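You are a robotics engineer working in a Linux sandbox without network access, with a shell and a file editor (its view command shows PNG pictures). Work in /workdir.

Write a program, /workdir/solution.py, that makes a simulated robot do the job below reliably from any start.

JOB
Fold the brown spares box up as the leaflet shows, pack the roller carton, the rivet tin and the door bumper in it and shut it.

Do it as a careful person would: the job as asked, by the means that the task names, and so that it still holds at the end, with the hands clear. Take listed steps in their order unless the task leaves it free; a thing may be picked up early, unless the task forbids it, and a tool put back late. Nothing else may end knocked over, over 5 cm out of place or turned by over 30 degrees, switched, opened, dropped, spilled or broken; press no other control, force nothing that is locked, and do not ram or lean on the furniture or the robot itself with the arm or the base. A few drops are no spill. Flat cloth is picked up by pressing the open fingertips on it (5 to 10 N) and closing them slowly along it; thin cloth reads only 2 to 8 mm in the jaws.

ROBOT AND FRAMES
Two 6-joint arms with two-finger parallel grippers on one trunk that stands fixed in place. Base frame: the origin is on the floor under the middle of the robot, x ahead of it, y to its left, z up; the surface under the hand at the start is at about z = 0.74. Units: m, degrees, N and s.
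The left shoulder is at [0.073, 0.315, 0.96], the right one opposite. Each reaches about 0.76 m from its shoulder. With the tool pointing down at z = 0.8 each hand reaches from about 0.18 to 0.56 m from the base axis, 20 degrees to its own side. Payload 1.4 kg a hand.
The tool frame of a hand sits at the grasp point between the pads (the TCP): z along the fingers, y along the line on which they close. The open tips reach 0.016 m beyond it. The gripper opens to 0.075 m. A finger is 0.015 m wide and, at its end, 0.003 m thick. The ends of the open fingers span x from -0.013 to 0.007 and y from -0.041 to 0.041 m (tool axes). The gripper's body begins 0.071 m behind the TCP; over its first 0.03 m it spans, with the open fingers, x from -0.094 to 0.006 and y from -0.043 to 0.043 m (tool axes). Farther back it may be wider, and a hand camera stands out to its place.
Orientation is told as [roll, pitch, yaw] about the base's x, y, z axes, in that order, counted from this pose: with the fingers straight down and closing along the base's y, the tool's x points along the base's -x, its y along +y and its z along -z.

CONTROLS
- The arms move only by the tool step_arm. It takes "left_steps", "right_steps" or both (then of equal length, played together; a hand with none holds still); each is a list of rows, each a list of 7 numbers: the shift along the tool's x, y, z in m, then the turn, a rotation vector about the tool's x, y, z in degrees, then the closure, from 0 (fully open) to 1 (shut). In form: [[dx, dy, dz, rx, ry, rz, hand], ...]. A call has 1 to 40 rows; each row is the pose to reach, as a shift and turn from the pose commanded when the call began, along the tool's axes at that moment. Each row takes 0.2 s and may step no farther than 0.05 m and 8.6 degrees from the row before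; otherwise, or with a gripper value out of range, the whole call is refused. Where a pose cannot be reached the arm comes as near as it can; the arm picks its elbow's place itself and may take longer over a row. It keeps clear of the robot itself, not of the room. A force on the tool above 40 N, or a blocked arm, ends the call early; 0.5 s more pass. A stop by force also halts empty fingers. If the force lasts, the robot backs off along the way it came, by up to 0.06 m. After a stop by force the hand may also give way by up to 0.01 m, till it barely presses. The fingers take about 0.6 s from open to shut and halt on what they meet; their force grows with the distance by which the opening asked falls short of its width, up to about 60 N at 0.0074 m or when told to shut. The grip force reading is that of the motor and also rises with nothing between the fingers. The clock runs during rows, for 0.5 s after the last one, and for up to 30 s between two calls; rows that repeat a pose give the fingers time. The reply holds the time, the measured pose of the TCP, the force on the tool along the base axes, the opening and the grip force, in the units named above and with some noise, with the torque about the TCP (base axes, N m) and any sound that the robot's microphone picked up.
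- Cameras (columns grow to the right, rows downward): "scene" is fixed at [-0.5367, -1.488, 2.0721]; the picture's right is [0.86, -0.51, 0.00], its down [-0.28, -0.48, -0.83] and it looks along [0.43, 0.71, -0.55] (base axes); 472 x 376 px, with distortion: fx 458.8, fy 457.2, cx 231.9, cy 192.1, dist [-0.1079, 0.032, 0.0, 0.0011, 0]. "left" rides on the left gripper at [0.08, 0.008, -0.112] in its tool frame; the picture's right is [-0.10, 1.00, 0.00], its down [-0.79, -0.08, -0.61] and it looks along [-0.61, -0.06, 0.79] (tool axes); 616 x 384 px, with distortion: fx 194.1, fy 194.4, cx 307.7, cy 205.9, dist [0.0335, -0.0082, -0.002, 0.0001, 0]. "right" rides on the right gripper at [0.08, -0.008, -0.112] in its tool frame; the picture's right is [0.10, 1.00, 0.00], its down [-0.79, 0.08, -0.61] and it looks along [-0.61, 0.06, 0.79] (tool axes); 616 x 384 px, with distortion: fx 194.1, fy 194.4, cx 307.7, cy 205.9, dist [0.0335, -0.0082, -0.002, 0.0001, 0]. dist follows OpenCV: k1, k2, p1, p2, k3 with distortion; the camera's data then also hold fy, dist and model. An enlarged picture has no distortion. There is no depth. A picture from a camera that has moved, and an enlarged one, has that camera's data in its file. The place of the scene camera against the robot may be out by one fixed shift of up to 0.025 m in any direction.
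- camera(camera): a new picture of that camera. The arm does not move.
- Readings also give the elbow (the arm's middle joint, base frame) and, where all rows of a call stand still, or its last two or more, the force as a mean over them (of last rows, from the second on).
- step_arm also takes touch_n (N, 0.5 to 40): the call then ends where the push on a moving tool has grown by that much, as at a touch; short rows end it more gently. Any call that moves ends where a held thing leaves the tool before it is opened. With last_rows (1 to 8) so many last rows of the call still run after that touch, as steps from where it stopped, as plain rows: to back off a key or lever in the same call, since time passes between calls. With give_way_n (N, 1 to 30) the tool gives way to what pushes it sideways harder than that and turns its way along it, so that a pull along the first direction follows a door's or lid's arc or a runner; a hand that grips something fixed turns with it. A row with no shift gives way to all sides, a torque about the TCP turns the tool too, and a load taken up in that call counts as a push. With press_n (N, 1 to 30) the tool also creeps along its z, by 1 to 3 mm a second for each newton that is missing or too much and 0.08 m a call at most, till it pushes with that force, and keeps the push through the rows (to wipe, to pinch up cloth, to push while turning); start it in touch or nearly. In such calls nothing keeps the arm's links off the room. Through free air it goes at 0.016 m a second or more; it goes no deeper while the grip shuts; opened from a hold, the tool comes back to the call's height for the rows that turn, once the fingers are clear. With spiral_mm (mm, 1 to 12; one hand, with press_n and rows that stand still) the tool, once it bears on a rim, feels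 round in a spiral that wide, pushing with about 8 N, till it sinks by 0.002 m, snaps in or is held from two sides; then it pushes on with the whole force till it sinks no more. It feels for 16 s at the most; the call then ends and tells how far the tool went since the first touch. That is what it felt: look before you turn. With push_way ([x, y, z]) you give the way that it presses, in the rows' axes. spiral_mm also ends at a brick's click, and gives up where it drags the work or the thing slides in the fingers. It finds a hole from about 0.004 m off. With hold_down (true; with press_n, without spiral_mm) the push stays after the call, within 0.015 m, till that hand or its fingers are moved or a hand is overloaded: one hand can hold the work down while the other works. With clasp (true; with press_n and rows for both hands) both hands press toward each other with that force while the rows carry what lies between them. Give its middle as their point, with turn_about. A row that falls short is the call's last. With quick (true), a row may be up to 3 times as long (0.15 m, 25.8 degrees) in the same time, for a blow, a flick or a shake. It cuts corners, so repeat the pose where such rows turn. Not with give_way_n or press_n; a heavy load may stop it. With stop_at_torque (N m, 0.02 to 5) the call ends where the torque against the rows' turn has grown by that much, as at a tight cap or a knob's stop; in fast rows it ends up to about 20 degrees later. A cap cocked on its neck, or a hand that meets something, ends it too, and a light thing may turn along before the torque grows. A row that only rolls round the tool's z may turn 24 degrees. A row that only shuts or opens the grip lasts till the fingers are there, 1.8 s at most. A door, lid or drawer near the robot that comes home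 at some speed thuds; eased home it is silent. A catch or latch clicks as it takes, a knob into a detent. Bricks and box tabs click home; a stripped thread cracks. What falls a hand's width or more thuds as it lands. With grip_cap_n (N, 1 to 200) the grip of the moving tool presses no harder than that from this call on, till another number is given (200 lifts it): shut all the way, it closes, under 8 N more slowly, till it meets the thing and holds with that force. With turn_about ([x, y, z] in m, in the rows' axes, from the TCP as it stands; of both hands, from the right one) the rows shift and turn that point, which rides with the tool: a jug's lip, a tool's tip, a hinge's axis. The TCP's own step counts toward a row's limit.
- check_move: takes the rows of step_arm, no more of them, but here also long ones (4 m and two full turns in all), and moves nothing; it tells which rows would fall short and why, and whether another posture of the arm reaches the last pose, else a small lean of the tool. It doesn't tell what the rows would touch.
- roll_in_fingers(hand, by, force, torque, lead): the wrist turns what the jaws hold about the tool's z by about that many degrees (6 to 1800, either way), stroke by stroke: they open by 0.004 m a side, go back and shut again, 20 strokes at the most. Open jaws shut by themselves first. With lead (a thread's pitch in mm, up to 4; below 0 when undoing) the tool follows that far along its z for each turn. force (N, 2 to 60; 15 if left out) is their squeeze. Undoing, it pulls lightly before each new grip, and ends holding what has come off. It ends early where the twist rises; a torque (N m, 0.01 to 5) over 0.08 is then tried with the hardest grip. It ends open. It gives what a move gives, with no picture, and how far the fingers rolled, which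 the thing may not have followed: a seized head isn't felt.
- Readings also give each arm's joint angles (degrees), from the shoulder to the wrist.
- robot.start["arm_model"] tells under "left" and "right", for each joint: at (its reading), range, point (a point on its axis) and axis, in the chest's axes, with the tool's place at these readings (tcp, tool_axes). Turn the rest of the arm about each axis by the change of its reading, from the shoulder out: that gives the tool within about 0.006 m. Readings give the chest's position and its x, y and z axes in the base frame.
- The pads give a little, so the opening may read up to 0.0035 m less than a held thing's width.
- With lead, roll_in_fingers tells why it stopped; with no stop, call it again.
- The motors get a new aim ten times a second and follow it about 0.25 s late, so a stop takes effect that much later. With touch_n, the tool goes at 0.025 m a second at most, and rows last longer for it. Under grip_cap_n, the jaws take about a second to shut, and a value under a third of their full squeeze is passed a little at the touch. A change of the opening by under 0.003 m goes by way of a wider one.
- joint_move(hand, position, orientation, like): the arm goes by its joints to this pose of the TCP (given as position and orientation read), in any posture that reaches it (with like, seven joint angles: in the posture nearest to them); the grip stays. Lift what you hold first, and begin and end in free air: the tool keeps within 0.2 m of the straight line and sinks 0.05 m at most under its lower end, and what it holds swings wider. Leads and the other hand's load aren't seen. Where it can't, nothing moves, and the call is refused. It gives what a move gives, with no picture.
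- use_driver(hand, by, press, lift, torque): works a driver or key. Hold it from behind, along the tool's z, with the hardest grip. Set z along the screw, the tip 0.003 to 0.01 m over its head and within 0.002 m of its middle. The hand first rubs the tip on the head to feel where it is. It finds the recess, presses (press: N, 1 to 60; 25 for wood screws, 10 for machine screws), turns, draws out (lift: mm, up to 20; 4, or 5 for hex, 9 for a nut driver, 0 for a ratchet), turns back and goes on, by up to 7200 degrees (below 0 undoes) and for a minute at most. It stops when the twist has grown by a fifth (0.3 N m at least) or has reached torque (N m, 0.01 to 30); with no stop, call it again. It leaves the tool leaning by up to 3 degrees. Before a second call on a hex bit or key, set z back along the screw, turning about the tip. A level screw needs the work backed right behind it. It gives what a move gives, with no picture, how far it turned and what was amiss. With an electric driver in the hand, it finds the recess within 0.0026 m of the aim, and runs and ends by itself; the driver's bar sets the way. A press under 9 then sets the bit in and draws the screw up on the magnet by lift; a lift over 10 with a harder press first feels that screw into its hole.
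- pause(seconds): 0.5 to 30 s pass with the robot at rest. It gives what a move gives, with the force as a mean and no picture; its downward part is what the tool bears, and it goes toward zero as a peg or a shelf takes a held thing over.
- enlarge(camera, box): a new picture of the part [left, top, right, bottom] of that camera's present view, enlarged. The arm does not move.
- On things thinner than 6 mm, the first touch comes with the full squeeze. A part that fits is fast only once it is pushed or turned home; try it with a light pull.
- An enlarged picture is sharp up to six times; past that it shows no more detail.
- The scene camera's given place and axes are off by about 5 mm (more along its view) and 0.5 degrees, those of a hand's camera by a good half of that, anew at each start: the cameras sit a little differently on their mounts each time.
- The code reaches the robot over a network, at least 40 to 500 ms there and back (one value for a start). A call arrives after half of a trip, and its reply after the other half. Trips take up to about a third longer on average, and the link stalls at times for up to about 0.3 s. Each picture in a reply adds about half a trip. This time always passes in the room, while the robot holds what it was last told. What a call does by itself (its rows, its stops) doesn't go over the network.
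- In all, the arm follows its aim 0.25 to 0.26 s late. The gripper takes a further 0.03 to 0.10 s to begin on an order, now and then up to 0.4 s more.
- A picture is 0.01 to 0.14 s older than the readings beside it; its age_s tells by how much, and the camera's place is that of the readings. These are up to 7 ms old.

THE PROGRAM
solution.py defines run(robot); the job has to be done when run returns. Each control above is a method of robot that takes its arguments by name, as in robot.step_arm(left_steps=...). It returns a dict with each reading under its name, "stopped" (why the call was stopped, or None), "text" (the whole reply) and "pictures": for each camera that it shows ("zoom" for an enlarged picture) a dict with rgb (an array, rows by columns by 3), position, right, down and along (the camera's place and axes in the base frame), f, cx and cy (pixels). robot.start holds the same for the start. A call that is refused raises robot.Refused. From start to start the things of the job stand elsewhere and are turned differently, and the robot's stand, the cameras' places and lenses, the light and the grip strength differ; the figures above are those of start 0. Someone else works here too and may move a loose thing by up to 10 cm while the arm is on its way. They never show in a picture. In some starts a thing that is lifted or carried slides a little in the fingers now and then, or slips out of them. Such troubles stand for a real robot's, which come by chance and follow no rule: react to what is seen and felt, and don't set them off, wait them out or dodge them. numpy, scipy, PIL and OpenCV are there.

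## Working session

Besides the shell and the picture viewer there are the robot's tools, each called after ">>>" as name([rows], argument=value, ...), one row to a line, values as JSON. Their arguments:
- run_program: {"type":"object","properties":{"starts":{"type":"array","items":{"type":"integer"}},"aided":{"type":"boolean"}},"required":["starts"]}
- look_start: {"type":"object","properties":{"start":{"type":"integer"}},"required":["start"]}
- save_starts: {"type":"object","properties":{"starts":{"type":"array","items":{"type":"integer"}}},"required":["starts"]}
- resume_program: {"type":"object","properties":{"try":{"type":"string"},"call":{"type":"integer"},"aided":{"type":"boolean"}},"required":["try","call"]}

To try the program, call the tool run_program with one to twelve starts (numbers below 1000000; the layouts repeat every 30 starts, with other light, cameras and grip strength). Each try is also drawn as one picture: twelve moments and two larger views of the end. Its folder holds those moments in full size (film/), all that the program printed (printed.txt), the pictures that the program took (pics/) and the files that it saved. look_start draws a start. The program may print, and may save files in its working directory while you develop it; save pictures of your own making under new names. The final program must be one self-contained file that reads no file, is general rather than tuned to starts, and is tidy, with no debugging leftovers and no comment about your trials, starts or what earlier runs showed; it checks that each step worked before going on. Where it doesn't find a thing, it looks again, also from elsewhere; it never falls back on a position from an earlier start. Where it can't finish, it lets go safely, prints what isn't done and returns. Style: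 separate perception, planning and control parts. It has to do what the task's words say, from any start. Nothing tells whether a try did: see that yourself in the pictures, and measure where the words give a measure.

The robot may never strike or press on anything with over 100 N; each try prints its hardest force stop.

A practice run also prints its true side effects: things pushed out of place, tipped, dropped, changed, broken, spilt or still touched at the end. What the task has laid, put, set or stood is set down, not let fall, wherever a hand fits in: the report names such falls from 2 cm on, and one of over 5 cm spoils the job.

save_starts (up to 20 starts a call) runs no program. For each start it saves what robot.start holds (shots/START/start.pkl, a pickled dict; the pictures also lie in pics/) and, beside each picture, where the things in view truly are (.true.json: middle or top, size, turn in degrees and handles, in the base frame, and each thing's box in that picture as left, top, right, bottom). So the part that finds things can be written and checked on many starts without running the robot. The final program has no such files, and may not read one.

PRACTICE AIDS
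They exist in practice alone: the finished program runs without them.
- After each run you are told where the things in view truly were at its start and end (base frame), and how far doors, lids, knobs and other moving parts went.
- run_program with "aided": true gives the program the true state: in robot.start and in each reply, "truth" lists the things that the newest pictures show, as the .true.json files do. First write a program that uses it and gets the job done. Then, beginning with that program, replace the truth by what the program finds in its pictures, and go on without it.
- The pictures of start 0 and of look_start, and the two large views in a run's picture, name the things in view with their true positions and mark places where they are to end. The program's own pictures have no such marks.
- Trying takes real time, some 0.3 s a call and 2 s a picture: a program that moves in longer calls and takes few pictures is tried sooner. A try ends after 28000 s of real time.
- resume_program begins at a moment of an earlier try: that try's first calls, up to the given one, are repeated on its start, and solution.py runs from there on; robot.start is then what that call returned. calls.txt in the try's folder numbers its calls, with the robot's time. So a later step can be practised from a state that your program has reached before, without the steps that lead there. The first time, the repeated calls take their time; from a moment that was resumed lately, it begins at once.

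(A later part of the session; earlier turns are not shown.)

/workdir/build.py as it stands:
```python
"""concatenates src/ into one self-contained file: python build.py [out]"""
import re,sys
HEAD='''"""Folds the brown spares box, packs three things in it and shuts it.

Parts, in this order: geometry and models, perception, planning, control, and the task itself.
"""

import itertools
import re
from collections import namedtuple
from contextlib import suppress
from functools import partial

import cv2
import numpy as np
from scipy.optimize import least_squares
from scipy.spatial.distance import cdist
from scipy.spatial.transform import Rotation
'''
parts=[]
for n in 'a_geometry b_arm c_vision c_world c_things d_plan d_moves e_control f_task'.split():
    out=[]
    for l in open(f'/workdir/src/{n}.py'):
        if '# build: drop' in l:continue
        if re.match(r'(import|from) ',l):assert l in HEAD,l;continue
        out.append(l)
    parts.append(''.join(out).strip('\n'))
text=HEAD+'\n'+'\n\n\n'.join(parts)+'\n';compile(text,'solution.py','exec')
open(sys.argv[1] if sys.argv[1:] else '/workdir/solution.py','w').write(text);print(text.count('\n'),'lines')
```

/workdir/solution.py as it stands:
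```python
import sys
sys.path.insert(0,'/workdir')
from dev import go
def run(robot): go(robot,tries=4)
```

```bash
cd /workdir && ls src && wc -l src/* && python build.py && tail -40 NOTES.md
```

```text
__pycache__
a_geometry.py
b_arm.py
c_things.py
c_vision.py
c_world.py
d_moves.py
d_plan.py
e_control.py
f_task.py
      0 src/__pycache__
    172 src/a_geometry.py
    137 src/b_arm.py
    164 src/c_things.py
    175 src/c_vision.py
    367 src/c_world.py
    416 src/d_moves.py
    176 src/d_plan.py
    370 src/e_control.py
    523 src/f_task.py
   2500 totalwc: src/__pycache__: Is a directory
```

```bash
cd /workdir && cat src/f_task.py
```

```text
from e_control import *  # build: drop
from collections import namedtuple
from contextlib import suppress
from functools import partial

# ======================================================================================
# The task: looking around
# ======================================================================================

# Places and attitudes from which the left hand looks; the right one uses their mirror images.
HIGH_LOOKS = [((0.31, 0.33, 1.0), (10, 12, 0)), ((0.34, 0.17, 0.99), (-50, 0, 0))]
FURTHER_LOOKS = [((0.3, 0.13, 0.97), (0, 0, 0)), ((0.42, 0.45, 0.98), (40, 0, 0)),
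                 ((0.45, 0.2, 0.98), (0, 0, 0)), ((0.3, 0.25, 0.98), (60, 10, 0))]
LOW_LOOKS = [((0.33, 0.1, 0.93), (0, 0, 0)), ((0.36, 0.07, 0.86), (-90, 0, 15)),
             ((0.42, 0.02, 0.85), (-130, 0, 15)), ((0.33, -0.03, 0.83), (-20, -20, 20)),
             ((0.28, 0.07, 0.81), (-60, 5, 0))]


class Scout:
    """Takes the pictures that keep the world up to date."""

    def __init__(self, rig):
        self.rig, self.world = rig, rig.world

    def _views_from(self, looks, hands=HANDS):
        """Pictures from those of the looks for which there is room."""
        def job(hand, place, liked):
            side = np.sign(ARM_BASE[hand][1])
            there = inverse(self.world.box) @ pose(np.multiply(place, [1, side, 1]))
            return Job(hand, lambda turn: [[Step(there @ pose(rotation=turn), FULL_OPENING)]],
                       attitudes(np.multiply(liked, [side, 1, side])))

        for look in looks:
            with suppress(Trouble):
                self.rig.get_ready(*(job(hand, *look) for hand in hands))
                yield from [self.rig.view(hand) for hand in hands]

    def _find_blank(self):
        """Find the cameras' mounts and the flat blank. Gives the views that it took."""
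        world, rig = self.world, self.rig
        views = [rig.view(hand) for hand in HANDS]
        told = {view.hand: inverse(rig.arms[view.hand].reading) @ view.told for view in views}
        views += self._views_from(HIGH_LOOKS)
        for hand in HANDS:
            mounts = [find_mount(view, told[hand]) for view in views if view.hand == hand]
            world.mount[hand] = max(mounts, key=lambda mount: mount[1])[0]
        if not fit_blank(world, views):
            views += self._views_from(FURTHER_LOOKS)
            if not fit_blank(world, views):
                raise Trouble("the flat box is not in sight")
        return views

    def get_bearings(self):
        """Find the blank, the table, the arms' errors and the things.

        All moves are laid out for a box with its lid to the right, and mirrored for any other.
        """
        world, views = self.world, self._find_blank()
        if world.box[1, 1] < 0:
            world.forget_all()
            self.rig.use_mirror()
            views = self._find_blank()
        for hand in HANDS:
            world.cast[hand] = colour_cast(world, [view for view in views if view.hand == hand])
        for view in views:
            view.rgb /= world.cast[view.hand]
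        world.room = Room(world, views)
        self._note_things(views, world.things)
        for hand in HANDS:
            for view in self._views_from(LOW_LOOKS, [hand]):
                world.observe(view)
        world.room = Room(world, views)
        self.survey()

    def _note_things(self, views, things):
        """Take each thing's place from its best sighting. Gives those that were not seen."""
        canvases, unseen = [self.world.canvas(view) for view in views], []
        for thing in things:
            seen = [sighting for canvas in canvases for sighting in sightings(self.world, canvas, thing)]
            if seen:
                best = max(seen, key=lambda sighting: sighting.merit * thing.likelihood(sighting.frame))
                thing.frame, thing.size = best.frame, best.size
                self.rig.robot.sighted(thing, best)  # build: drop
            else:
                unseen.append(thing)
        return unseen

    def survey(self, *creases):
        """Look for the box and all things from above."""
        views = list(self._views_from(HIGH_LOOKS))
        if not fit_box(self.world, views[::-1], creases, spread=0.07):
            raise Trouble("the box cannot be made out")
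        unseen = self._note_things(views, [thing for thing in self.world.things if not thing.packed])
        for look in FURTHER_LOOKS:
            unseen = unseen and self._note_things(list(self._views_from([look])), unseen)
        for thing in unseen:
            thing.frame = None

    def inspect(self, *creases):
        """See where the box lies and how these creases stand. Surprises are checked from above."""
        expected = self.world.angles
        found = fit_box(self.world, [self.rig.view(hand) for hand in HANDS], creases)
        if not found or any(abs(self.world.angles[crease] - expected[crease]) > 14 for crease in creases):
            self.survey(*creases)

    def _recognise_box(self, views, needed):
        shares = [self.world.observe(view) for view in views]
        if max([share for share in shares if share is not None], default=1) < needed:
            raise Trouble("the box is not as it was")

    def aim(self, *hands):
        """Just before a touch: see exactly how the box lies against these hands."""
        self.world.loosen_box(2 * MM, 0.7)
        self._recognise_box([self.rig.view(hand) for hand in hands], 0.45)

    def aim_at(self, hand, thing):
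        """See exactly where the thing under a hand lies; from higher up, if a wall hides it."""
        for rise in (0, 0.07):
            if rise:
                self.rig.arms[hand].lift(rise)
                self.rig.play()
            view = self.rig.view(hand)
            self._recognise_box([view], 0.28)
            if not self._note_things([view], [thing]):
                return
        raise Trouble(f"the {thing.name} is not where it was")


# ======================================================================================
# The task: moving and packing things
# ======================================================================================


# Where the box lies best for a piece of work, and the room that this needs ahead and on the right.
Station = namedtuple("Station", "x y ahead beside")
TRAY = Station(0.362, -0.02, 0.18, 0.35)
NEAR_SIDE = Station(0.393, -0.02, 0.143, 0.35)
LID = Station(0.372, 0.078, 0.18, 0.49)


class Worker:
    """Tries a piece of work until the pictures show it done."""

    def __init__(self, scout):
        self.scout, self.rig, self.world = scout, scout.rig, scout.world
        self.left, self.right = self.rig.arms.values()

    def insist(self, what, attempt, done, creases=(), tries=4):
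        for _ in range(tries):
            if done():
                return
            try:
                self.rig.robot.mark(what)  # build: drop
                attempt()
            except Trouble as trouble:
                print(f"{what}: {trouble}")
                self.rig.let_go()
                self.scout.survey(*creases)
        if not done():
            raise Trouble(f"{what} did not work")

    def workplace(self, station):
        room = self.world.room
        return pose([min(station.x, room.foot - station.ahead), max(station.y, room.right + station.beside), TABLE_Z])


class Packer(Worker):

    def make_room(self):
        """Set each thing down near the left hand and out of the way of the folding."""
        workplace = self.workplace(TRAY)

        def aside(thing):
            if thing.frame is None or from_left_arm(thing.frame) > 0.55:
                return False
            return (work_zone_gaps(self.world.box, workplace, thing.balls(thing.frame)).min() > 4 * MM
                    or any(difference(place, thing.frame)[0] < 6 * MM
                           for place in parking_places(self.world, thing, workplace)))

        def set_aside(thing):
            self._move(thing, lambda: [("left", parking_places(self.world, thing, workplace)),
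                                       ("right", handover_places(self.world))])

        for thing in self.world.things:
            self.insist(f"moving the {thing.name} aside", partial(set_aside, thing), partial(aside, thing), tries=7)

    def pack(self, thing):
        def ways():
            slots = packing_places(self.world, thing)
            return [("left", slots), ("left", parking_places(self.world, thing, self.world.box)),
                    ("right", slots)]

        def attempt():
            self._move(thing, ways)
            thing.packed = thing.in_slot(self.world.box)

        self.insist(f"packing the {thing.name}", attempt, lambda: thing.packed, tries=7)

    def _move(self, thing, ways):
        """Take a thing away in the first of the ways (hand, goals) for which there is room."""
        if thing.frame is None:
            raise Trouble("it is not in sight")
        for number, (hand, goals) in enumerate(ways()):
            try:
                move = plan_carry(self.world, hand, thing, goals)
            except Trouble:
                continue
            for _ in range(4):
                self.rig.stand_by(**{hand: move})
                before = move[0][0].within(self.world.box).tool
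                self.scout.aim_at(hand, thing)
                move = plan_carry(self.world, hand, thing, ways()[number][1], like=before)
                shift, turn = difference(before, self.world.box @ move[0][0].tool)
                if shift < 12 * MM and turn < 15:
                    return self._carry(hand, thing, move)
        raise Trouble("no hand can take it")

    def _carry(self, hand, thing, move):
        above, take, across, lower, leave = move
        arm, rig = self.rig.arms[hand], self.rig
        arm.squeeze = 25
        rig.follow(**{hand: above + take}).play(carrying=True)
        if np.abs(thing.size - 1 * MM - arm.opening).min() > 6 * MM:
            raise Trouble("the grip missed")
        taken_at = arm.tool[:3, 3]
        try:
            rig.follow(**{hand: across + lower}).play(carrying=True)
        except Trouble:
            if arm.opening > 15 * MM:
                rig.set_down(arm)
            raise
        thing.frame = pose(arm.tool[:3, 3] - taken_at) @ thing.frame
        rig.follow(**{hand: leave}).play()
        self.scout.aim_at(hand, thing)


# ======================================================================================
# The task: folding and shutting the box
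# ======================================================================================


# A flat edge is first pinched up by one hand, turned so that the lower corner of a fingertip
# meets the edge. Attitudes are the liked ones, and places are in mm.
Pinch = namedtuple("Pinch", "hand station attitude angle along squeeze")
PINCHES = {"inner": Pinch("left", TRAY, (0, -3, 0), angle=44, along=0, squeeze=14),
           "side+": Pinch("right", TRAY, (88, 0, -3), angle=30, along=-58, squeeze=12),
           "side-": Pinch("left", NEAR_SIDE, (-91, 0, 8), angle=31, along=30, squeeze=12),
           "flap": Pinch("right", LID, (-2, -3, 0), angle=38, along=0, squeeze=14)}

# The same hand then pushes a side wall over, while the other one holds the floor down at a spot.
Push = namedtuple("Push", "attitude along opening holder spot")
PUSHES = {"side+": Push((75, -8, -25), along=5, opening=0, holder=(-90, -18, 8), spot=(-55, 35)),
          "side-": Push((-87, -6, 30), along=15, opening=60 * MM, holder=(10, -3, -18), spot=(30, -55))}

LOCKED = {"front": 90, "top": 80, "inner": 99, "side+": 88, "side-": 88, "front ear+": 90, "front ear-": 90}


class Folder(Worker):

    def __init__(self, scout, packer):
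        super().__init__(scout)
        self.packer, self.pinched = packer, set()

    def _begin(self, *jobs):
        moves = self.rig.get_ready(*jobs)
        self.scout.aim(*(job.hand for job in jobs))
        return moves

    def _holder(self, worker, liked, spot, weight=18):
        return Job(other_hand(worker), partial(hold, spot, weight), attitudes(liked))

    def bring_box(self, station):
        """Slide the box to where the hands reach it best."""
        goal, drags = self.workplace(station), 0

        def there():
            """Too far from the robot is better than too near. Each drag makes it less fussy."""
            shift, turn = difference(self.world.box, pose(4 * MM * X) @ goal)
            return shift < (10 + 2 * drags) * MM and turn < 4

        def drag():
            nonlocal drags
            drags += 1
            if station is TRAY:
                self.packer.make_room()
            flat = self.world.angles["side+"] < 30
            moves = self._begin(self._holder("right", (-60, -10, 15), (0, 95 if flat else 0), 7),
                                self._holder("left", (40, -10, -10), (0, -195), 7))
            self.rig.follow(left=moves[0][1], right=moves[1][1]).play()
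            self.rig.slide(self.world.box, goal)
            for arm in (self.left, self.right):
                arm.line(arm.tool).lift(0.07)
            self.rig.play()
            self.scout.inspect()

        self.insist("sliding the box", drag, there)

    def pinch_up(self, crease):
        way = PINCHES[crease]
        arm, turns = self.rig.arms[way.hand], attitudes(way.attitude, (0, *2 * np.abs(PANELS[crease].axis[:2])))
        weights_and_dips = itertools.cycle([(20, 0), (18, -1), (19, 0.8), (17, 0)])

        def attempt():
            self.bring_box(way.station)
            pinching = partial(pinch, crease, way.angle, way.along, *next(weights_and_dips))
            (_, catch, lift, leave), = self._begin(Job(arm.hand, pinching, turns))
            arm.squeeze = way.squeeze
            self.rig.follow(**{arm.hand: catch}).play()
            self.rig.follow(**{arm.hand: lift}).play()
            held = arm.opening > 40 * MM
            self.rig.follow(**{arm.hand: leave}).play()
            self.world.expect(crease, 11 if held else 5, 4)
            self.scout.inspect(crease)
            if held:
                self.pinched.add(crease)

        def lifted():
            return crease in self.pinched or self.world.angles[crease] > (4.5 if crease == "inner" else 8)

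        self.insist(f"lifting the edge of the {crease}", attempt, lifted, [crease], tries=6)

    def fold_side(self, crease):
        way, arm, top = PUSHES[crease], self.rig.arms[PINCHES[crease].hand], 140
        holder = self.rig.arms[other_hand(arm.hand)]
        turns = attitudes(way.attitude, (0, 0, 8) if way.opening else (10, 10, 10))

        def attempt():
            self.pinch_up(crease)
            self.bring_box(PINCHES[crease].station)
            pushing_over = partial(push_over, crease, self.world.angles[crease], top, way.along, way.opening)
            (_, press), (_, meet, over, back) = self._begin(self._holder(arm.hand, way.holder, way.spot),
                                                            Job(arm.hand, pushing_over, turns))
            self.rig.follow(**{holder.hand: press}).play()
            self.rig.follow(**{arm.hand: meet}).push_along(arm, over, 18)
            for seconds in (0.6, 1, 4.5):
                arm.catch_up().wait(round(seconds / ROW))
                self.rig.play()
            self.rig.follow(**{arm.hand: back})
            holder.brace(arm, 18).lift(0.07)
            self.rig.play()
            self.world.expect(crease, rest_angle(top), 3)
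            self.scout.inspect(crease)
            if self.world.angles[crease] < 8:
                self.pinched.discard(crease)

        self.insist(f"folding the {crease}", attempt, lambda: self.world.angles[crease] > 73, [crease])

    def fold_ear(self, side, end):
        crease, hand = ear_name(side, end), HANDS[end < 0]
        top, enough = (135, 70) if end > 0 else (152, 82)

        def attempt():
            self.bring_box(TRAY)
            holder = self.rig.arms[other_hand(hand)]
            twisting = partial(twist_ear, side, end, self.world.angles, top, 30 * (side < 0))
            (_, press), (_, swing, back) = self._begin(
                self._holder(hand, (10 * end, -10, -15 * end), (0, -165 if end > 0 else 100), 12),
                Job(hand, twisting, attitudes((-90 * side * end, 0, 13 * end), (0, 0, 12))))
            self.rig.follow(**{holder.hand: press}).play()
            self.rig.follow(**{hand: swing + back}).play()
            holder.lift(0.07)
            self.rig.play()
            self.world.expect(crease, rest_angle(top), 3)
            self.world.expect(PANELS[crease].parent, 80, 3)
            self.scout.inspect(crease)

        self.insist(f"folding the {crease}", attempt, lambda: self.world.angles[crease] > enough, [crease])

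    def lock_front(self):
        """Raise the front wall and lock the inner wall in its slots."""
        rig, left, right = self.rig, self.left, self.right

        def bearing(side, meanwhile):
            ear, angles = ear_name(side, -1), self.world.angles
            move_for = partial(bear_on_ear, side, angles[PANELS[ear].parent], angles[ear])
            return choose_moves(self.world, Job("right", move_for, (-8, -4, -12, 0, -16, 4, 8)),
                                Job("left", list, [[meanwhile]]))[0]

        def attempt():
            self.bring_box(TRAY)
            floor, front = hold((-10, -35), 16, attitude(0, -12, -22)), roll_front(self.world.angles)
            far, near = bearing(1, front[1][-1:]), bearing(-1, front[2])
            rig.stand_by(right=floor, left=front)
            self.scout.aim(*HANDS)
            rig.follow(right=floor[1]).play()
            rig.follow(left=front[1])
            right.brace(left, 16)
            rig.play()
            left.confirm(12 * MM, "the finger slipped on the wall")
            right.lift(0.07, [0, -0.2, 1])
            rig.follow(right=far[0] + far[1] + far[2] + near[1]).play()
            rig.follow(left=front[2])
            right.brace(left, 14)
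            rig.play()
            rig.follow(right=near[2] + near[3] + [Step(tip_at((-40, -170, 110), attitude(40, -8, -15)))]).play()
            rig.follow(left=front[3]).play()
            for left.squeeze in (30, 30, 35, 35, 40, 25, 20):
                rig.follow(left=front[4]).play()
                clicked = "click" in rig.text
                if clicked:
                    break
            rig.follow(left=front[5]).play()
            if clicked:
                for crease, angle in LOCKED.items():
                    self.world.expect(crease, angle, 3)
            self.scout.inspect(*FRONT)

        def locked():
            angles = self.world.angles
            return angles["front"] > 80 and angles["top"] + angles["inner"] > 155

        self.insist("locking the front wall", attempt, locked, FRONT)

    def _work_on_lid(self, move_for, variants, expected):
        """A move of the right hand, while the left one holds the tray down."""
        (_, press), (_, *phases) = self._begin(self._holder("right", (0, -5, 30), (27, 0), 13),
                                               Job("right", partial(move_for, self.world.angles), variants))
        self.rig.follow(left=press).play()
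        self.right.squeeze = 20
        self.rig.follow(right=sum(phases, [])).play()
        self.left.lift(0.08)
        self.rig.play()
        for crease in (*BACK, *expected):
            self.world.expect(crease, expected.get(crease, self.world.angles[crease]), 3)
        self.scout.inspect(*sorted({"back", *expected}))

    def _steer_flap(self, goal, rest):
        grips = list(itertools.product((12, 35), (38, 32, 45)))
        self._work_on_lid(partial(steer_flap, goal, rest), grips, dict(zip(BACK, rest)))

    def raise_back(self):
        def attempt():
            if self.world.angles["back"] < 5:
                self.pinch_up("flap")
                self.pinched.discard("flap")
            self._steer_flap((90, 11, -11), (43, 2, 3))

        self.insist("raising the back wall", attempt, lambda: self.world.angles["back"] > 33, BACK, tries=6)

    def fold_wing(self, crease):
        slacks, tops = (0, 25, 35, 45), itertools.cycle((151, 146, 141))

        def attempt():
            top = next(tops)
            self._work_on_lid(partial(twist_wing, crease, top), slacks, {crease: rest_angle(top)})

        self.insist(f"folding the {crease}", attempt, lambda: self.world.angles[crease] > 78, ["back", crease])

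    def fold_flap(self):
        def attempt():
            back, lid = self.world.angles["back"], self.world.angles["lid"]
            self._steer_flap((min(back, 41 - lid), lid, 111), (back, lid, rest_angle(108)))

        self.insist("folding the flap", attempt, lambda: self.world.angles["flap"] > 52, BACK)

    def shut(self):
        rig, world = self.rig, self.world

        def lid_down():
            return world.angles["back"] + world.angles["lid"] - 90

        def begin(steps):
            rig.stand_by(**{hand: [steps[hand]] for hand in HANDS})
            self.scout.aim(*HANDS)

        def attempt():
            if lid_down() > 70:
                begin(over_lid())
            else:
                ready, swing = swing_lid(world.angles)
                tuck, leave = tuck_flap(world.angles["flap"])
                begin(ready)
                rig.follow(**swing).play()
                self.right.confirm(14 * MM, "the lid did not come down")
                rig.follow(**tuck).play()
                self.left.confirm(10 * MM, "the flap did not go behind the front wall")
                rig.follow(**leave)
            down, away = press_lid()
            rig.follow(**down)
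            self.left.wait(40)
            rig.play()
            self.left.confirm(13 * MM, "the lid did not go home")
            rig.follow(**away).play()
            for crease, angle in zip(BACK, (88, 94, 86)):
                world.expect(crease, angle, 2)
            self.scout.survey("back", "lid")

        self.insist("shutting the lid", attempt, lambda: world.angles["back"] > 78 and lid_down() > 85, BACK)


def stages(rig):
    """The pieces of the job in their order, each with its name."""
    scout = Scout(rig)
    packer = Packer(scout)
    folder = Folder(scout, packer)
    return [
        ("find the box", scout.get_bearings),
        ("clear room for folding", packer.make_room),
        ("lift the front edge", partial(folder.pinch_up, "inner")),
        *[("fold the sides", partial(folder.fold_side, crease)) for crease in ("side+", "side-")],
        *[("fold the ears", partial(folder.fold_ear, side, end)) for end in (-1, 1) for side in (1, -1)],
        ("lock the front wall", folder.lock_front),
        ("raise the back wall", folder.raise_back),
        *[("fold the lid's wings", partial(folder.fold_wing, crease)) for crease in ("wing+", "wing-")],
        ("fold the lid's flap", folder.fold_flap),
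        *[(f"pack the {thing.name}", partial(packer.pack, thing)) for thing in rig.world.things],
        ("shut the box", folder.shut),
    ]


def run(robot):
    rig = Rig(robot, World(things_to_pack()))
    left_to_do = stages(rig)
    try:
        while left_to_do:
            left_to_do[0][1]()
            left_to_do.pop(0)
        print("The box is folded, packed and shut.")
    except Trouble as trouble:
        print(f"Stopped: {trouble}. Not done: {', '.join(dict(left_to_do))}.")
        rig.let_go()
    with suppress(Trouble):
        rig.stand_by()
```

```bash
cd /workdir && python build.py; cat src/d_plan.py src/b_arm.py
```

```text
2496 lines
from c_things import *  # build: drop

# ======================================================================================
# Planning: attitudes of the hands, clearances and free ways
# ======================================================================================


def attitude(azimuth, lean_x=0.0, lean_y=0.0):
    """Fingers down with their slanted edge towards the azimuth; the wrist leans to +x and +y."""
    return rot(Y * lean_x) @ rot(-X * lean_y) @ rot(Z * azimuth) @ DOWN


def attitudes(liked, leeway=(20, 10, 10)):
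    """Attitudes (azimuth, lean to x, lean to y) around a liked one, the nearest first."""
    shares = [(0, -0.5, 0.5, -1, 1) if spare else (0,) for spare in leeway]
    shares = sorted(itertools.product(*shares), key=np.linalg.norm)
    return [attitude(*angles) for angles in np.array(liked) + np.array(shares) * leeway]


class Step:
    """A pose of a hand, with its opening, the force it exerts and the creases' angles by then."""

    def __init__(self, tool, opening=0.0, push=(0, 0, 0), speed=0.1, angles=None, dwell=0.0):
        self.tool, self.opening, self.speed, self.dwell = tool, opening, speed, dwell
        self.push, self.angles = np.asarray(push, float), angles or {}

    def within(self, frame):
        return Step(frame @ self.tool, self.opening, frame[:3, :3] @ self.push, self.speed,
                    self.angles, self.dwell)

    def held_for(self, seconds):
        return Step(self.tool, self.opening, self.push, self.speed, self.angles, seconds)


def pushing(hand, joints, push):
    """The joint aims at which the soft arm exerts this force."""
    if not push.any():
        return joints
    return joints + tip_jacobian(hand, joints) @ push / JOINT_STIFFNESS * (1 + GEAR_GIVE)


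def told_balls(hand, joints):
    """The parts that the robot keeps apart, where it takes them to be."""
    return np.vstack([carried(forward(hand, joints), BODY_BALLS), arm_balls(hand, joints)])


def gap_to_box(box, angles, balls):
    """The gap to the panels that do not lie flat on the table."""
    frames = fold(angles)
    return min([gaps_to_block(carried(inverse(box @ frames[name]), balls), block).min()
                for name, block in zip(PANELS, PANEL_BLOCKS) if raised(name, frames[name])] + [1.0])


class Posture:
    """An arm's shape, both where it truly is and where its controller takes it to be."""

    def __init__(self, world, hand, joints, opening, push=np.zeros(3)):
        self.world, self.joints = world, joints
        self.aim = pushing(hand, joints, push)
        self.true = np.vstack([hand_balls(world.tool(hand, joints), opening),
                               arm_balls(hand, joints)])
        self.told = told_balls(hand, self.aim)
        self.told_hand = hand_balls(forward(hand, self.aim), opening, camera=False)

    @classmethod
    def at(cls, world, hand, step):
        return cls(world, hand, world.joints_for(hand, step.tool), step.opening, step.push)

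    def rooms(self, box=None, angles=None, touching=False, handled=None):
        """How much is to spare in each respect. While touching, the fingertips do not count."""
        world = self.world
        balls = self.true[self.true[:, 3] > 7 * MM] if touching else self.true
        bonus = 8 * MM * touching
        others = world.others(handled)
        return {"joints": min(spare_travel(self.joints), spare_travel(self.aim)),
                "platform": min(gaps_to_block(b, PLATFORM).min() for b in (self.true, self.told_hand)) - 6 * MM,
                "table": (balls[:, 2] - balls[:, 3]).min() - TABLE_Z + bonus,
                "box": gap_to_box(world.box if box is None else box,
                                  {**world.angles, **(angles or {})}, balls) + bonus,
                "things": min([thing.gaps(self.true).min() for thing in others] + [1.0]) + bonus,
                "room": world.room.gaps(self.true).min() if world.room else 1.0}

    def gap_to(self, other):
        return min(gap_between(self.true, other.true), gap_between(self.told, other.told)) - 10 * MM


class Job:
    """What a hand is to do: a move for each of some variants, the best liked one first.

    A move is a list of phases, and a phase is a list of steps in the box's frame.
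    """

    def __init__(self, hand, move_for, variants, handled=None):
        self.hand, self.move_for, self.variants, self.handled = hand, move_for, variants, handled

    def options(self, world, boxes):
        for variant in self.variants:
            move = self.move_for(variant)
            steps = sum(move, [])
            steps = steps[::max(2, len(steps) // 12)] + [phase[-1] for phase in move]
            room, postures = np.inf, []
            for box in boxes:
                postures.append([])
                for step in itertools.takewhile(lambda _: room > -10 * MM, steps):
                    postures[-1].append(Posture.at(world, self.hand, step.within(box)))
                    room = min(room, *postures[-1][-1].rooms(box, step.angles, True, self.handled).values())
            yield room, move, postures


def choose_moves(world, *jobs, boxes=None, wanted=14 * MM):
    """For one job or two, the best liked moves that leave the wanted room, or else the most."""
    seen = [[], [] if len(jobs) == 2 else [(np.inf, None, [])]]
    best, choice = -3 * MM, None
    for options in itertools.zip_longest(*(job.options(world, boxes or [world.box]) for job in jobs)):
        for k, option in enumerate(options):
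            if option is None or option[0] <= best:
                continue
            seen[k].append(option)
            for partner in seen[1 - k]:
                room = min(option[0], partner[0])
                for a, b in itertools.chain(*map(itertools.product, option[2], partner[2])):
                    room = min(room, a.gap_to(b)) if room > best else room
                if room > best + 2 * MM * bool(choice):
                    best, choice = room, [option[1], partner[1]][::1 - 2 * k]
        if best >= wanted:
            break
    world.chosen = choice, best  # build: drop
    if not choice:
        raise Trouble("the hands have no room to work")
    return choice[:len(jobs)]


def find_way(world, hand, start, goal, opening, other, apart):
    """Joint angles that lead through free air to a goal so far apart from the other arm, or None."""
    def room(joints):
        posture = Posture(world, hand, joints, opening)
        return np.array([*posture.rooms().values(), posture.gap_to(other)])

    if room(goal)[-1] < apart:
        return None
    ends = [(joints, room(joints) - 2 * MM) for joints in (start, goal)]

    def clear(joints):
        aways = [(np.abs(joints - end).max() * MM, spare) for end, spare in ends]
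        needed = [np.maximum(spare + 0.3 * away, np.minimum(spare + 1.2 * away, 4 * MM)) for away, spare in aways]
        return (room(joints) > np.minimum(np.minimum(*needed), mm(4, 12, 25, 20, 20, 20, 15))).all()

    def passes(a, b):
        count = int(np.abs((b - a) * [1, 1, 1, 0.6, 0.5, 0.3]).max() / 2.5) + 1
        shares = sorted(np.arange(1, count) / count, key=lambda share: abs(share - 0.5))
        return all(clear(a + (b - a) * share) for share in shares)

    def stops(joints):
        tool = world.tool(hand, joints)
        aside = np.sign(ARM_BASE[hand][1]) * Y
        shifts = [Z * 0.05, Z * 0.12, (Z + aside) * 0.08, aside * 0.1, Z * 0.2, (Z + aside) * 0.16]
        return [world.joints_for(hand, pose(shift) @ tool) for shift in shifts]

    random = np.random.default_rng(0)
    fixed = [stop for pair in zip(stops(start), stops(goal)) for stop in pair] + [REST[hand]]
    drawn = [start + (goal - start) * random.uniform() + random.normal(0, 20, 6) for _ in range(120)]
    if passes(start, goal):
        return [goal]
    trees = [[[start]], [[goal]]]
    for stop in filter(clear, fixed + drawn):
        ways = [next((way + [stop] for way in tree[:8] if passes(way[-1], stop)), None)
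                for tree in trees]
        if all(ways):
            return ways[0][1:] + ways[1][-2::-1]
        for tree, way in zip(trees, ways):
            tree += [way] if way else []
    return None


REST = {hand: backward(hand, pose([0.33, side * 0.3, 0.98], attitude(-side * 20)))
        for hand, side in zip(HANDS, (1, -1))}
from a_geometry import *  # build: drop
from scipy.spatial.distance import cdist

# ======================================================================================
# Model of the arms
# ======================================================================================

JOINT_LIMITS = np.array([[-148, 148], [-88, 118], [2, 175], [-88, 88], [-88, 88], [-118, 118.0]])
JOINT_FRICTION = np.array([0.22, 0.8, 0.4, 0.35, 0.45, 0.35])  # how far a joint trails its aim
JOINT_STIFFNESS = np.radians([80, 80, 80, 10, 10, 10])  # N m a degree
GEAR_GIVE = 0.08  # of a joint's strain; the readings do not show it
JOINT_AXES = (Z, Y, Y, Y, Z, X)
LINKS = mm((0, 0, 0), (20, 0, 0), (0, 0, 264), (245, 0, 60), (74, 0, 0), (0, 0, 0))
FLANGE = pose(mm(166.3, 0, -44), rot(Y * 90))
ARM_BASE = {"left": mm(60, 300, 960), "right": mm(60, -300, 960)}
FULL_OPENING = 75 * MM
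TIP = mm(0, 0, 16)


def link_frames(hand, joints):
    frame, frames = pose(ARM_BASE[hand]), []
    for link, axis, angle in zip(LINKS, JOINT_AXES, joints - [0, 0, 90, 0, 0, 0]):
        frame = frame @ pose(link, rot(axis * angle))
        frames.append(frame)
    return frames


def forward(hand, joints):
    return link_frames(hand, joints)[-1] @ FLANGE


def backward(hand, tool):
    """Joint angles for a tool pose. Beyond the arm's reach the elbow leaves its limits."""
    wrist = tool @ inverse(FLANGE)
    x, y, z = wrist[:3, 3] - ARM_BASE[hand]
    swing = np.degrees(np.arctan2(y, x))
    rest = rot(-Z * swing) @ wrist[:3, :3]
    yaw = np.degrees(np.arcsin(np.clip(rest[1, 0], -1, 1)))
    pitch = wrap(np.degrees(np.arctan2(-rest[2, 0], rest[0, 0])) - 90) + 90
    rest = rot(-Z * yaw) @ rot(-Y * pitch) @ rest
    roll = np.degrees(np.arctan2(rest[2, 1], rest[1, 1]))
    out = np.hypot(x, y) - LINKS[1, 0] - LINKS[4, 0] * cos(pitch)
    up = z + LINKS[4, 0] * sin(pitch)
    upper, fore = LINKS[2, 2], np.linalg.norm(LINKS[3])
    stretch = (out ** 2 + up ** 2 - upper ** 2 - fore ** 2) / (2 * upper * fore)
    bend = np.degrees(np.arccos(np.clip(stretch, -1, 1))) - 500 * max(stretch - 0.97, 0)
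    lift = np.degrees(np.arctan2(out, up) - np.arctan2(fore * sin(bend), upper + fore * cos(bend)))
    elbow = bend + np.degrees(np.arctan2(LINKS[3, 2], LINKS[3, 0]))
    return np.array([swing, lift, elbow, pitch - lift - elbow + 90, yaw, roll])


def joint_margin(joints):
    return min((joints - JOINT_LIMITS[:, 0]).min(), (JOINT_LIMITS[:, 1] - joints).min())


def spare_travel(joints):
    """Roughly how far the hand is from the end of a joint's range or of the arm's reach."""
    bend = joints[2] - np.degrees(np.arctan2(LINKS[3, 2], LINKS[3, 0]))
    stretch = np.sign(bend) * 0.516 * (1 - cos(bend / 2))
    return min(joint_margin(joints) * 2.5 * MM, stretch - 5 * MM)


def tip_jacobian(hand, joints):
    """Shift of the fingertips (rows: per joint, m a radian)."""
    frames = link_frames(hand, joints)
    tip = apply(frames[-1] @ FLANGE, TIP)
    axes = [frame[:3, :3] @ axis for frame, axis in zip(frames, JOINT_AXES)]
    return np.cross(axes, [tip - frame[:3, 3] for frame in frames])


def gravity_torque(hand, joints):
    frames = link_frames(hand, joints)
    places = np.array([frame[:3, 3] for frame in frames])
    axes = np.array([frame[:3, :3] @ axis for frame, axis in zip(frames, JOINT_AXES)])
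    masses = np.array([0, 1.47, 0.98, 0.47, 0.4, 0.7])
    centres = np.array([places[0], places[1:3].mean(0), places[2:4].mean(0), places[4], places[4],
                        apply(frames[5], mm(76, 0, 0))])
    levers = np.array([masses[j:] @ (centres[j:] - places[j]) for j in range(6)])
    return 9.81 * (levers[:, 0] * axes[:, 1] - levers[:, 1] * axes[:, 0])


# What an arm's readings leave out: joint zeros, sag (degrees per N m), the place (mm) and
# lean of its base, and the place of the fingertips (mm). Likely values and their spreads.
ERROR_MEAN = np.r_[np.zeros(6), 0.03, 0.11, 0.37, 0, 0, 0, 0, -0.8, -1, 0, -0.5]
ERROR_SPREAD = np.r_[1.2, 1.2, 1.5, 2.5, 2.5, 3.0, 0.03, 0.06, 0.12, 5, 5, 3, 0.3, 0.3, 1, 1, 1]


def true_pose(hand, joints, errors):
    bent = joints + errors[:6]
    bent[1:] += errors[[6, 7, 8, 8, 8]] * gravity_torque(hand, joints)[1:]
    base = pose(errors[9:12] * MM) @ about(ARM_BASE[hand], np.append(errors[12:14], 0))
    return base @ forward(hand, bent) @ pose(errors[14:17] * MM)


# The shape of an arm, as balls (x, y, z, radius)

def _finger_balls():
    """One finger: its pad lies in the plane y = 0 and it thickens towards +y."""
    levels = [(14, -5, 3), (10, -9, 4), (5, -14, 4.5), (0, -19, 5), (-6, -24, 6.5), (-13, -30, 8.5),
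              (-21, -37, 12), (-30, -46, 15), (-41, -60, 20), (-57, -92, 27)]
    return np.array([mm(x, thick / 2, z, thick / 2) for z, end, thick in levels
                     for x in np.linspace(6.5 - thick / 2, end + thick / 2, 3 if z > 7 else 5)])


FINGER_BALLS = _finger_balls()
BODY_BALLS = mm(*[(x, y, -78, 12) for x in np.linspace(-4, -84, 5) for y in np.linspace(-35, 35, 5)],
                *[(-44, 0, z, 31) for z in range(-105, -190, -20)],
                (-88, -46, -72, 12), (-88, 46, -78, 12), (-78, 0, -95, 16))
CAMERA_BALLS = mm(*[(x, 0, -124, 10) for x in range(0, 80, 15)], (88, 0, -122, 24))
FOREARM_BALLS = mm((0, 0, 0, 50), (50, 0, 60, 62), *[(x, 0, z, 38) for x in range(45, 246, 25) for z in (60, x / 4)])
WRIST_BALLS = mm((40, 0, 0, 36), (74, 0, 35, 34), (74, 0, 67, 34))
PLATFORM = mm((-300, -440, 820), (160, 440, 860))


def carried(frame, balls):
    return np.column_stack([apply(frame, balls[:, :3]), balls[:, 3]])


def hand_balls(tool, opening, camera=True):
    finger = FINGER_BALLS + [0, opening / 2, 0, 0]
    parts = [finger, finger * [1, -1, 1, 1], BODY_BALLS] + [CAMERA_BALLS] * camera
    return carried(tool, np.vstack(parts))


def arm_balls(hand, joints):
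    """The forearm and the wrist with its motor."""
    frames = link_frames(hand, joints)
    return np.vstack([carried(frames[2], FOREARM_BALLS), carried(frames[3], WRIST_BALLS)])


def gap_between(a, b):
    return (cdist(a[:, :3], b[:, :3]) - a[:, 3:] - b[:, 3]).min()


def gaps_to_block(balls, block):
    beyond = np.maximum(block[0] - balls[:, :3], balls[:, :3] - block[1])
    return np.linalg.norm(np.maximum(beyond, 0), axis=1) + np.minimum(beyond.max(1), 0) - balls[:, 3]
```

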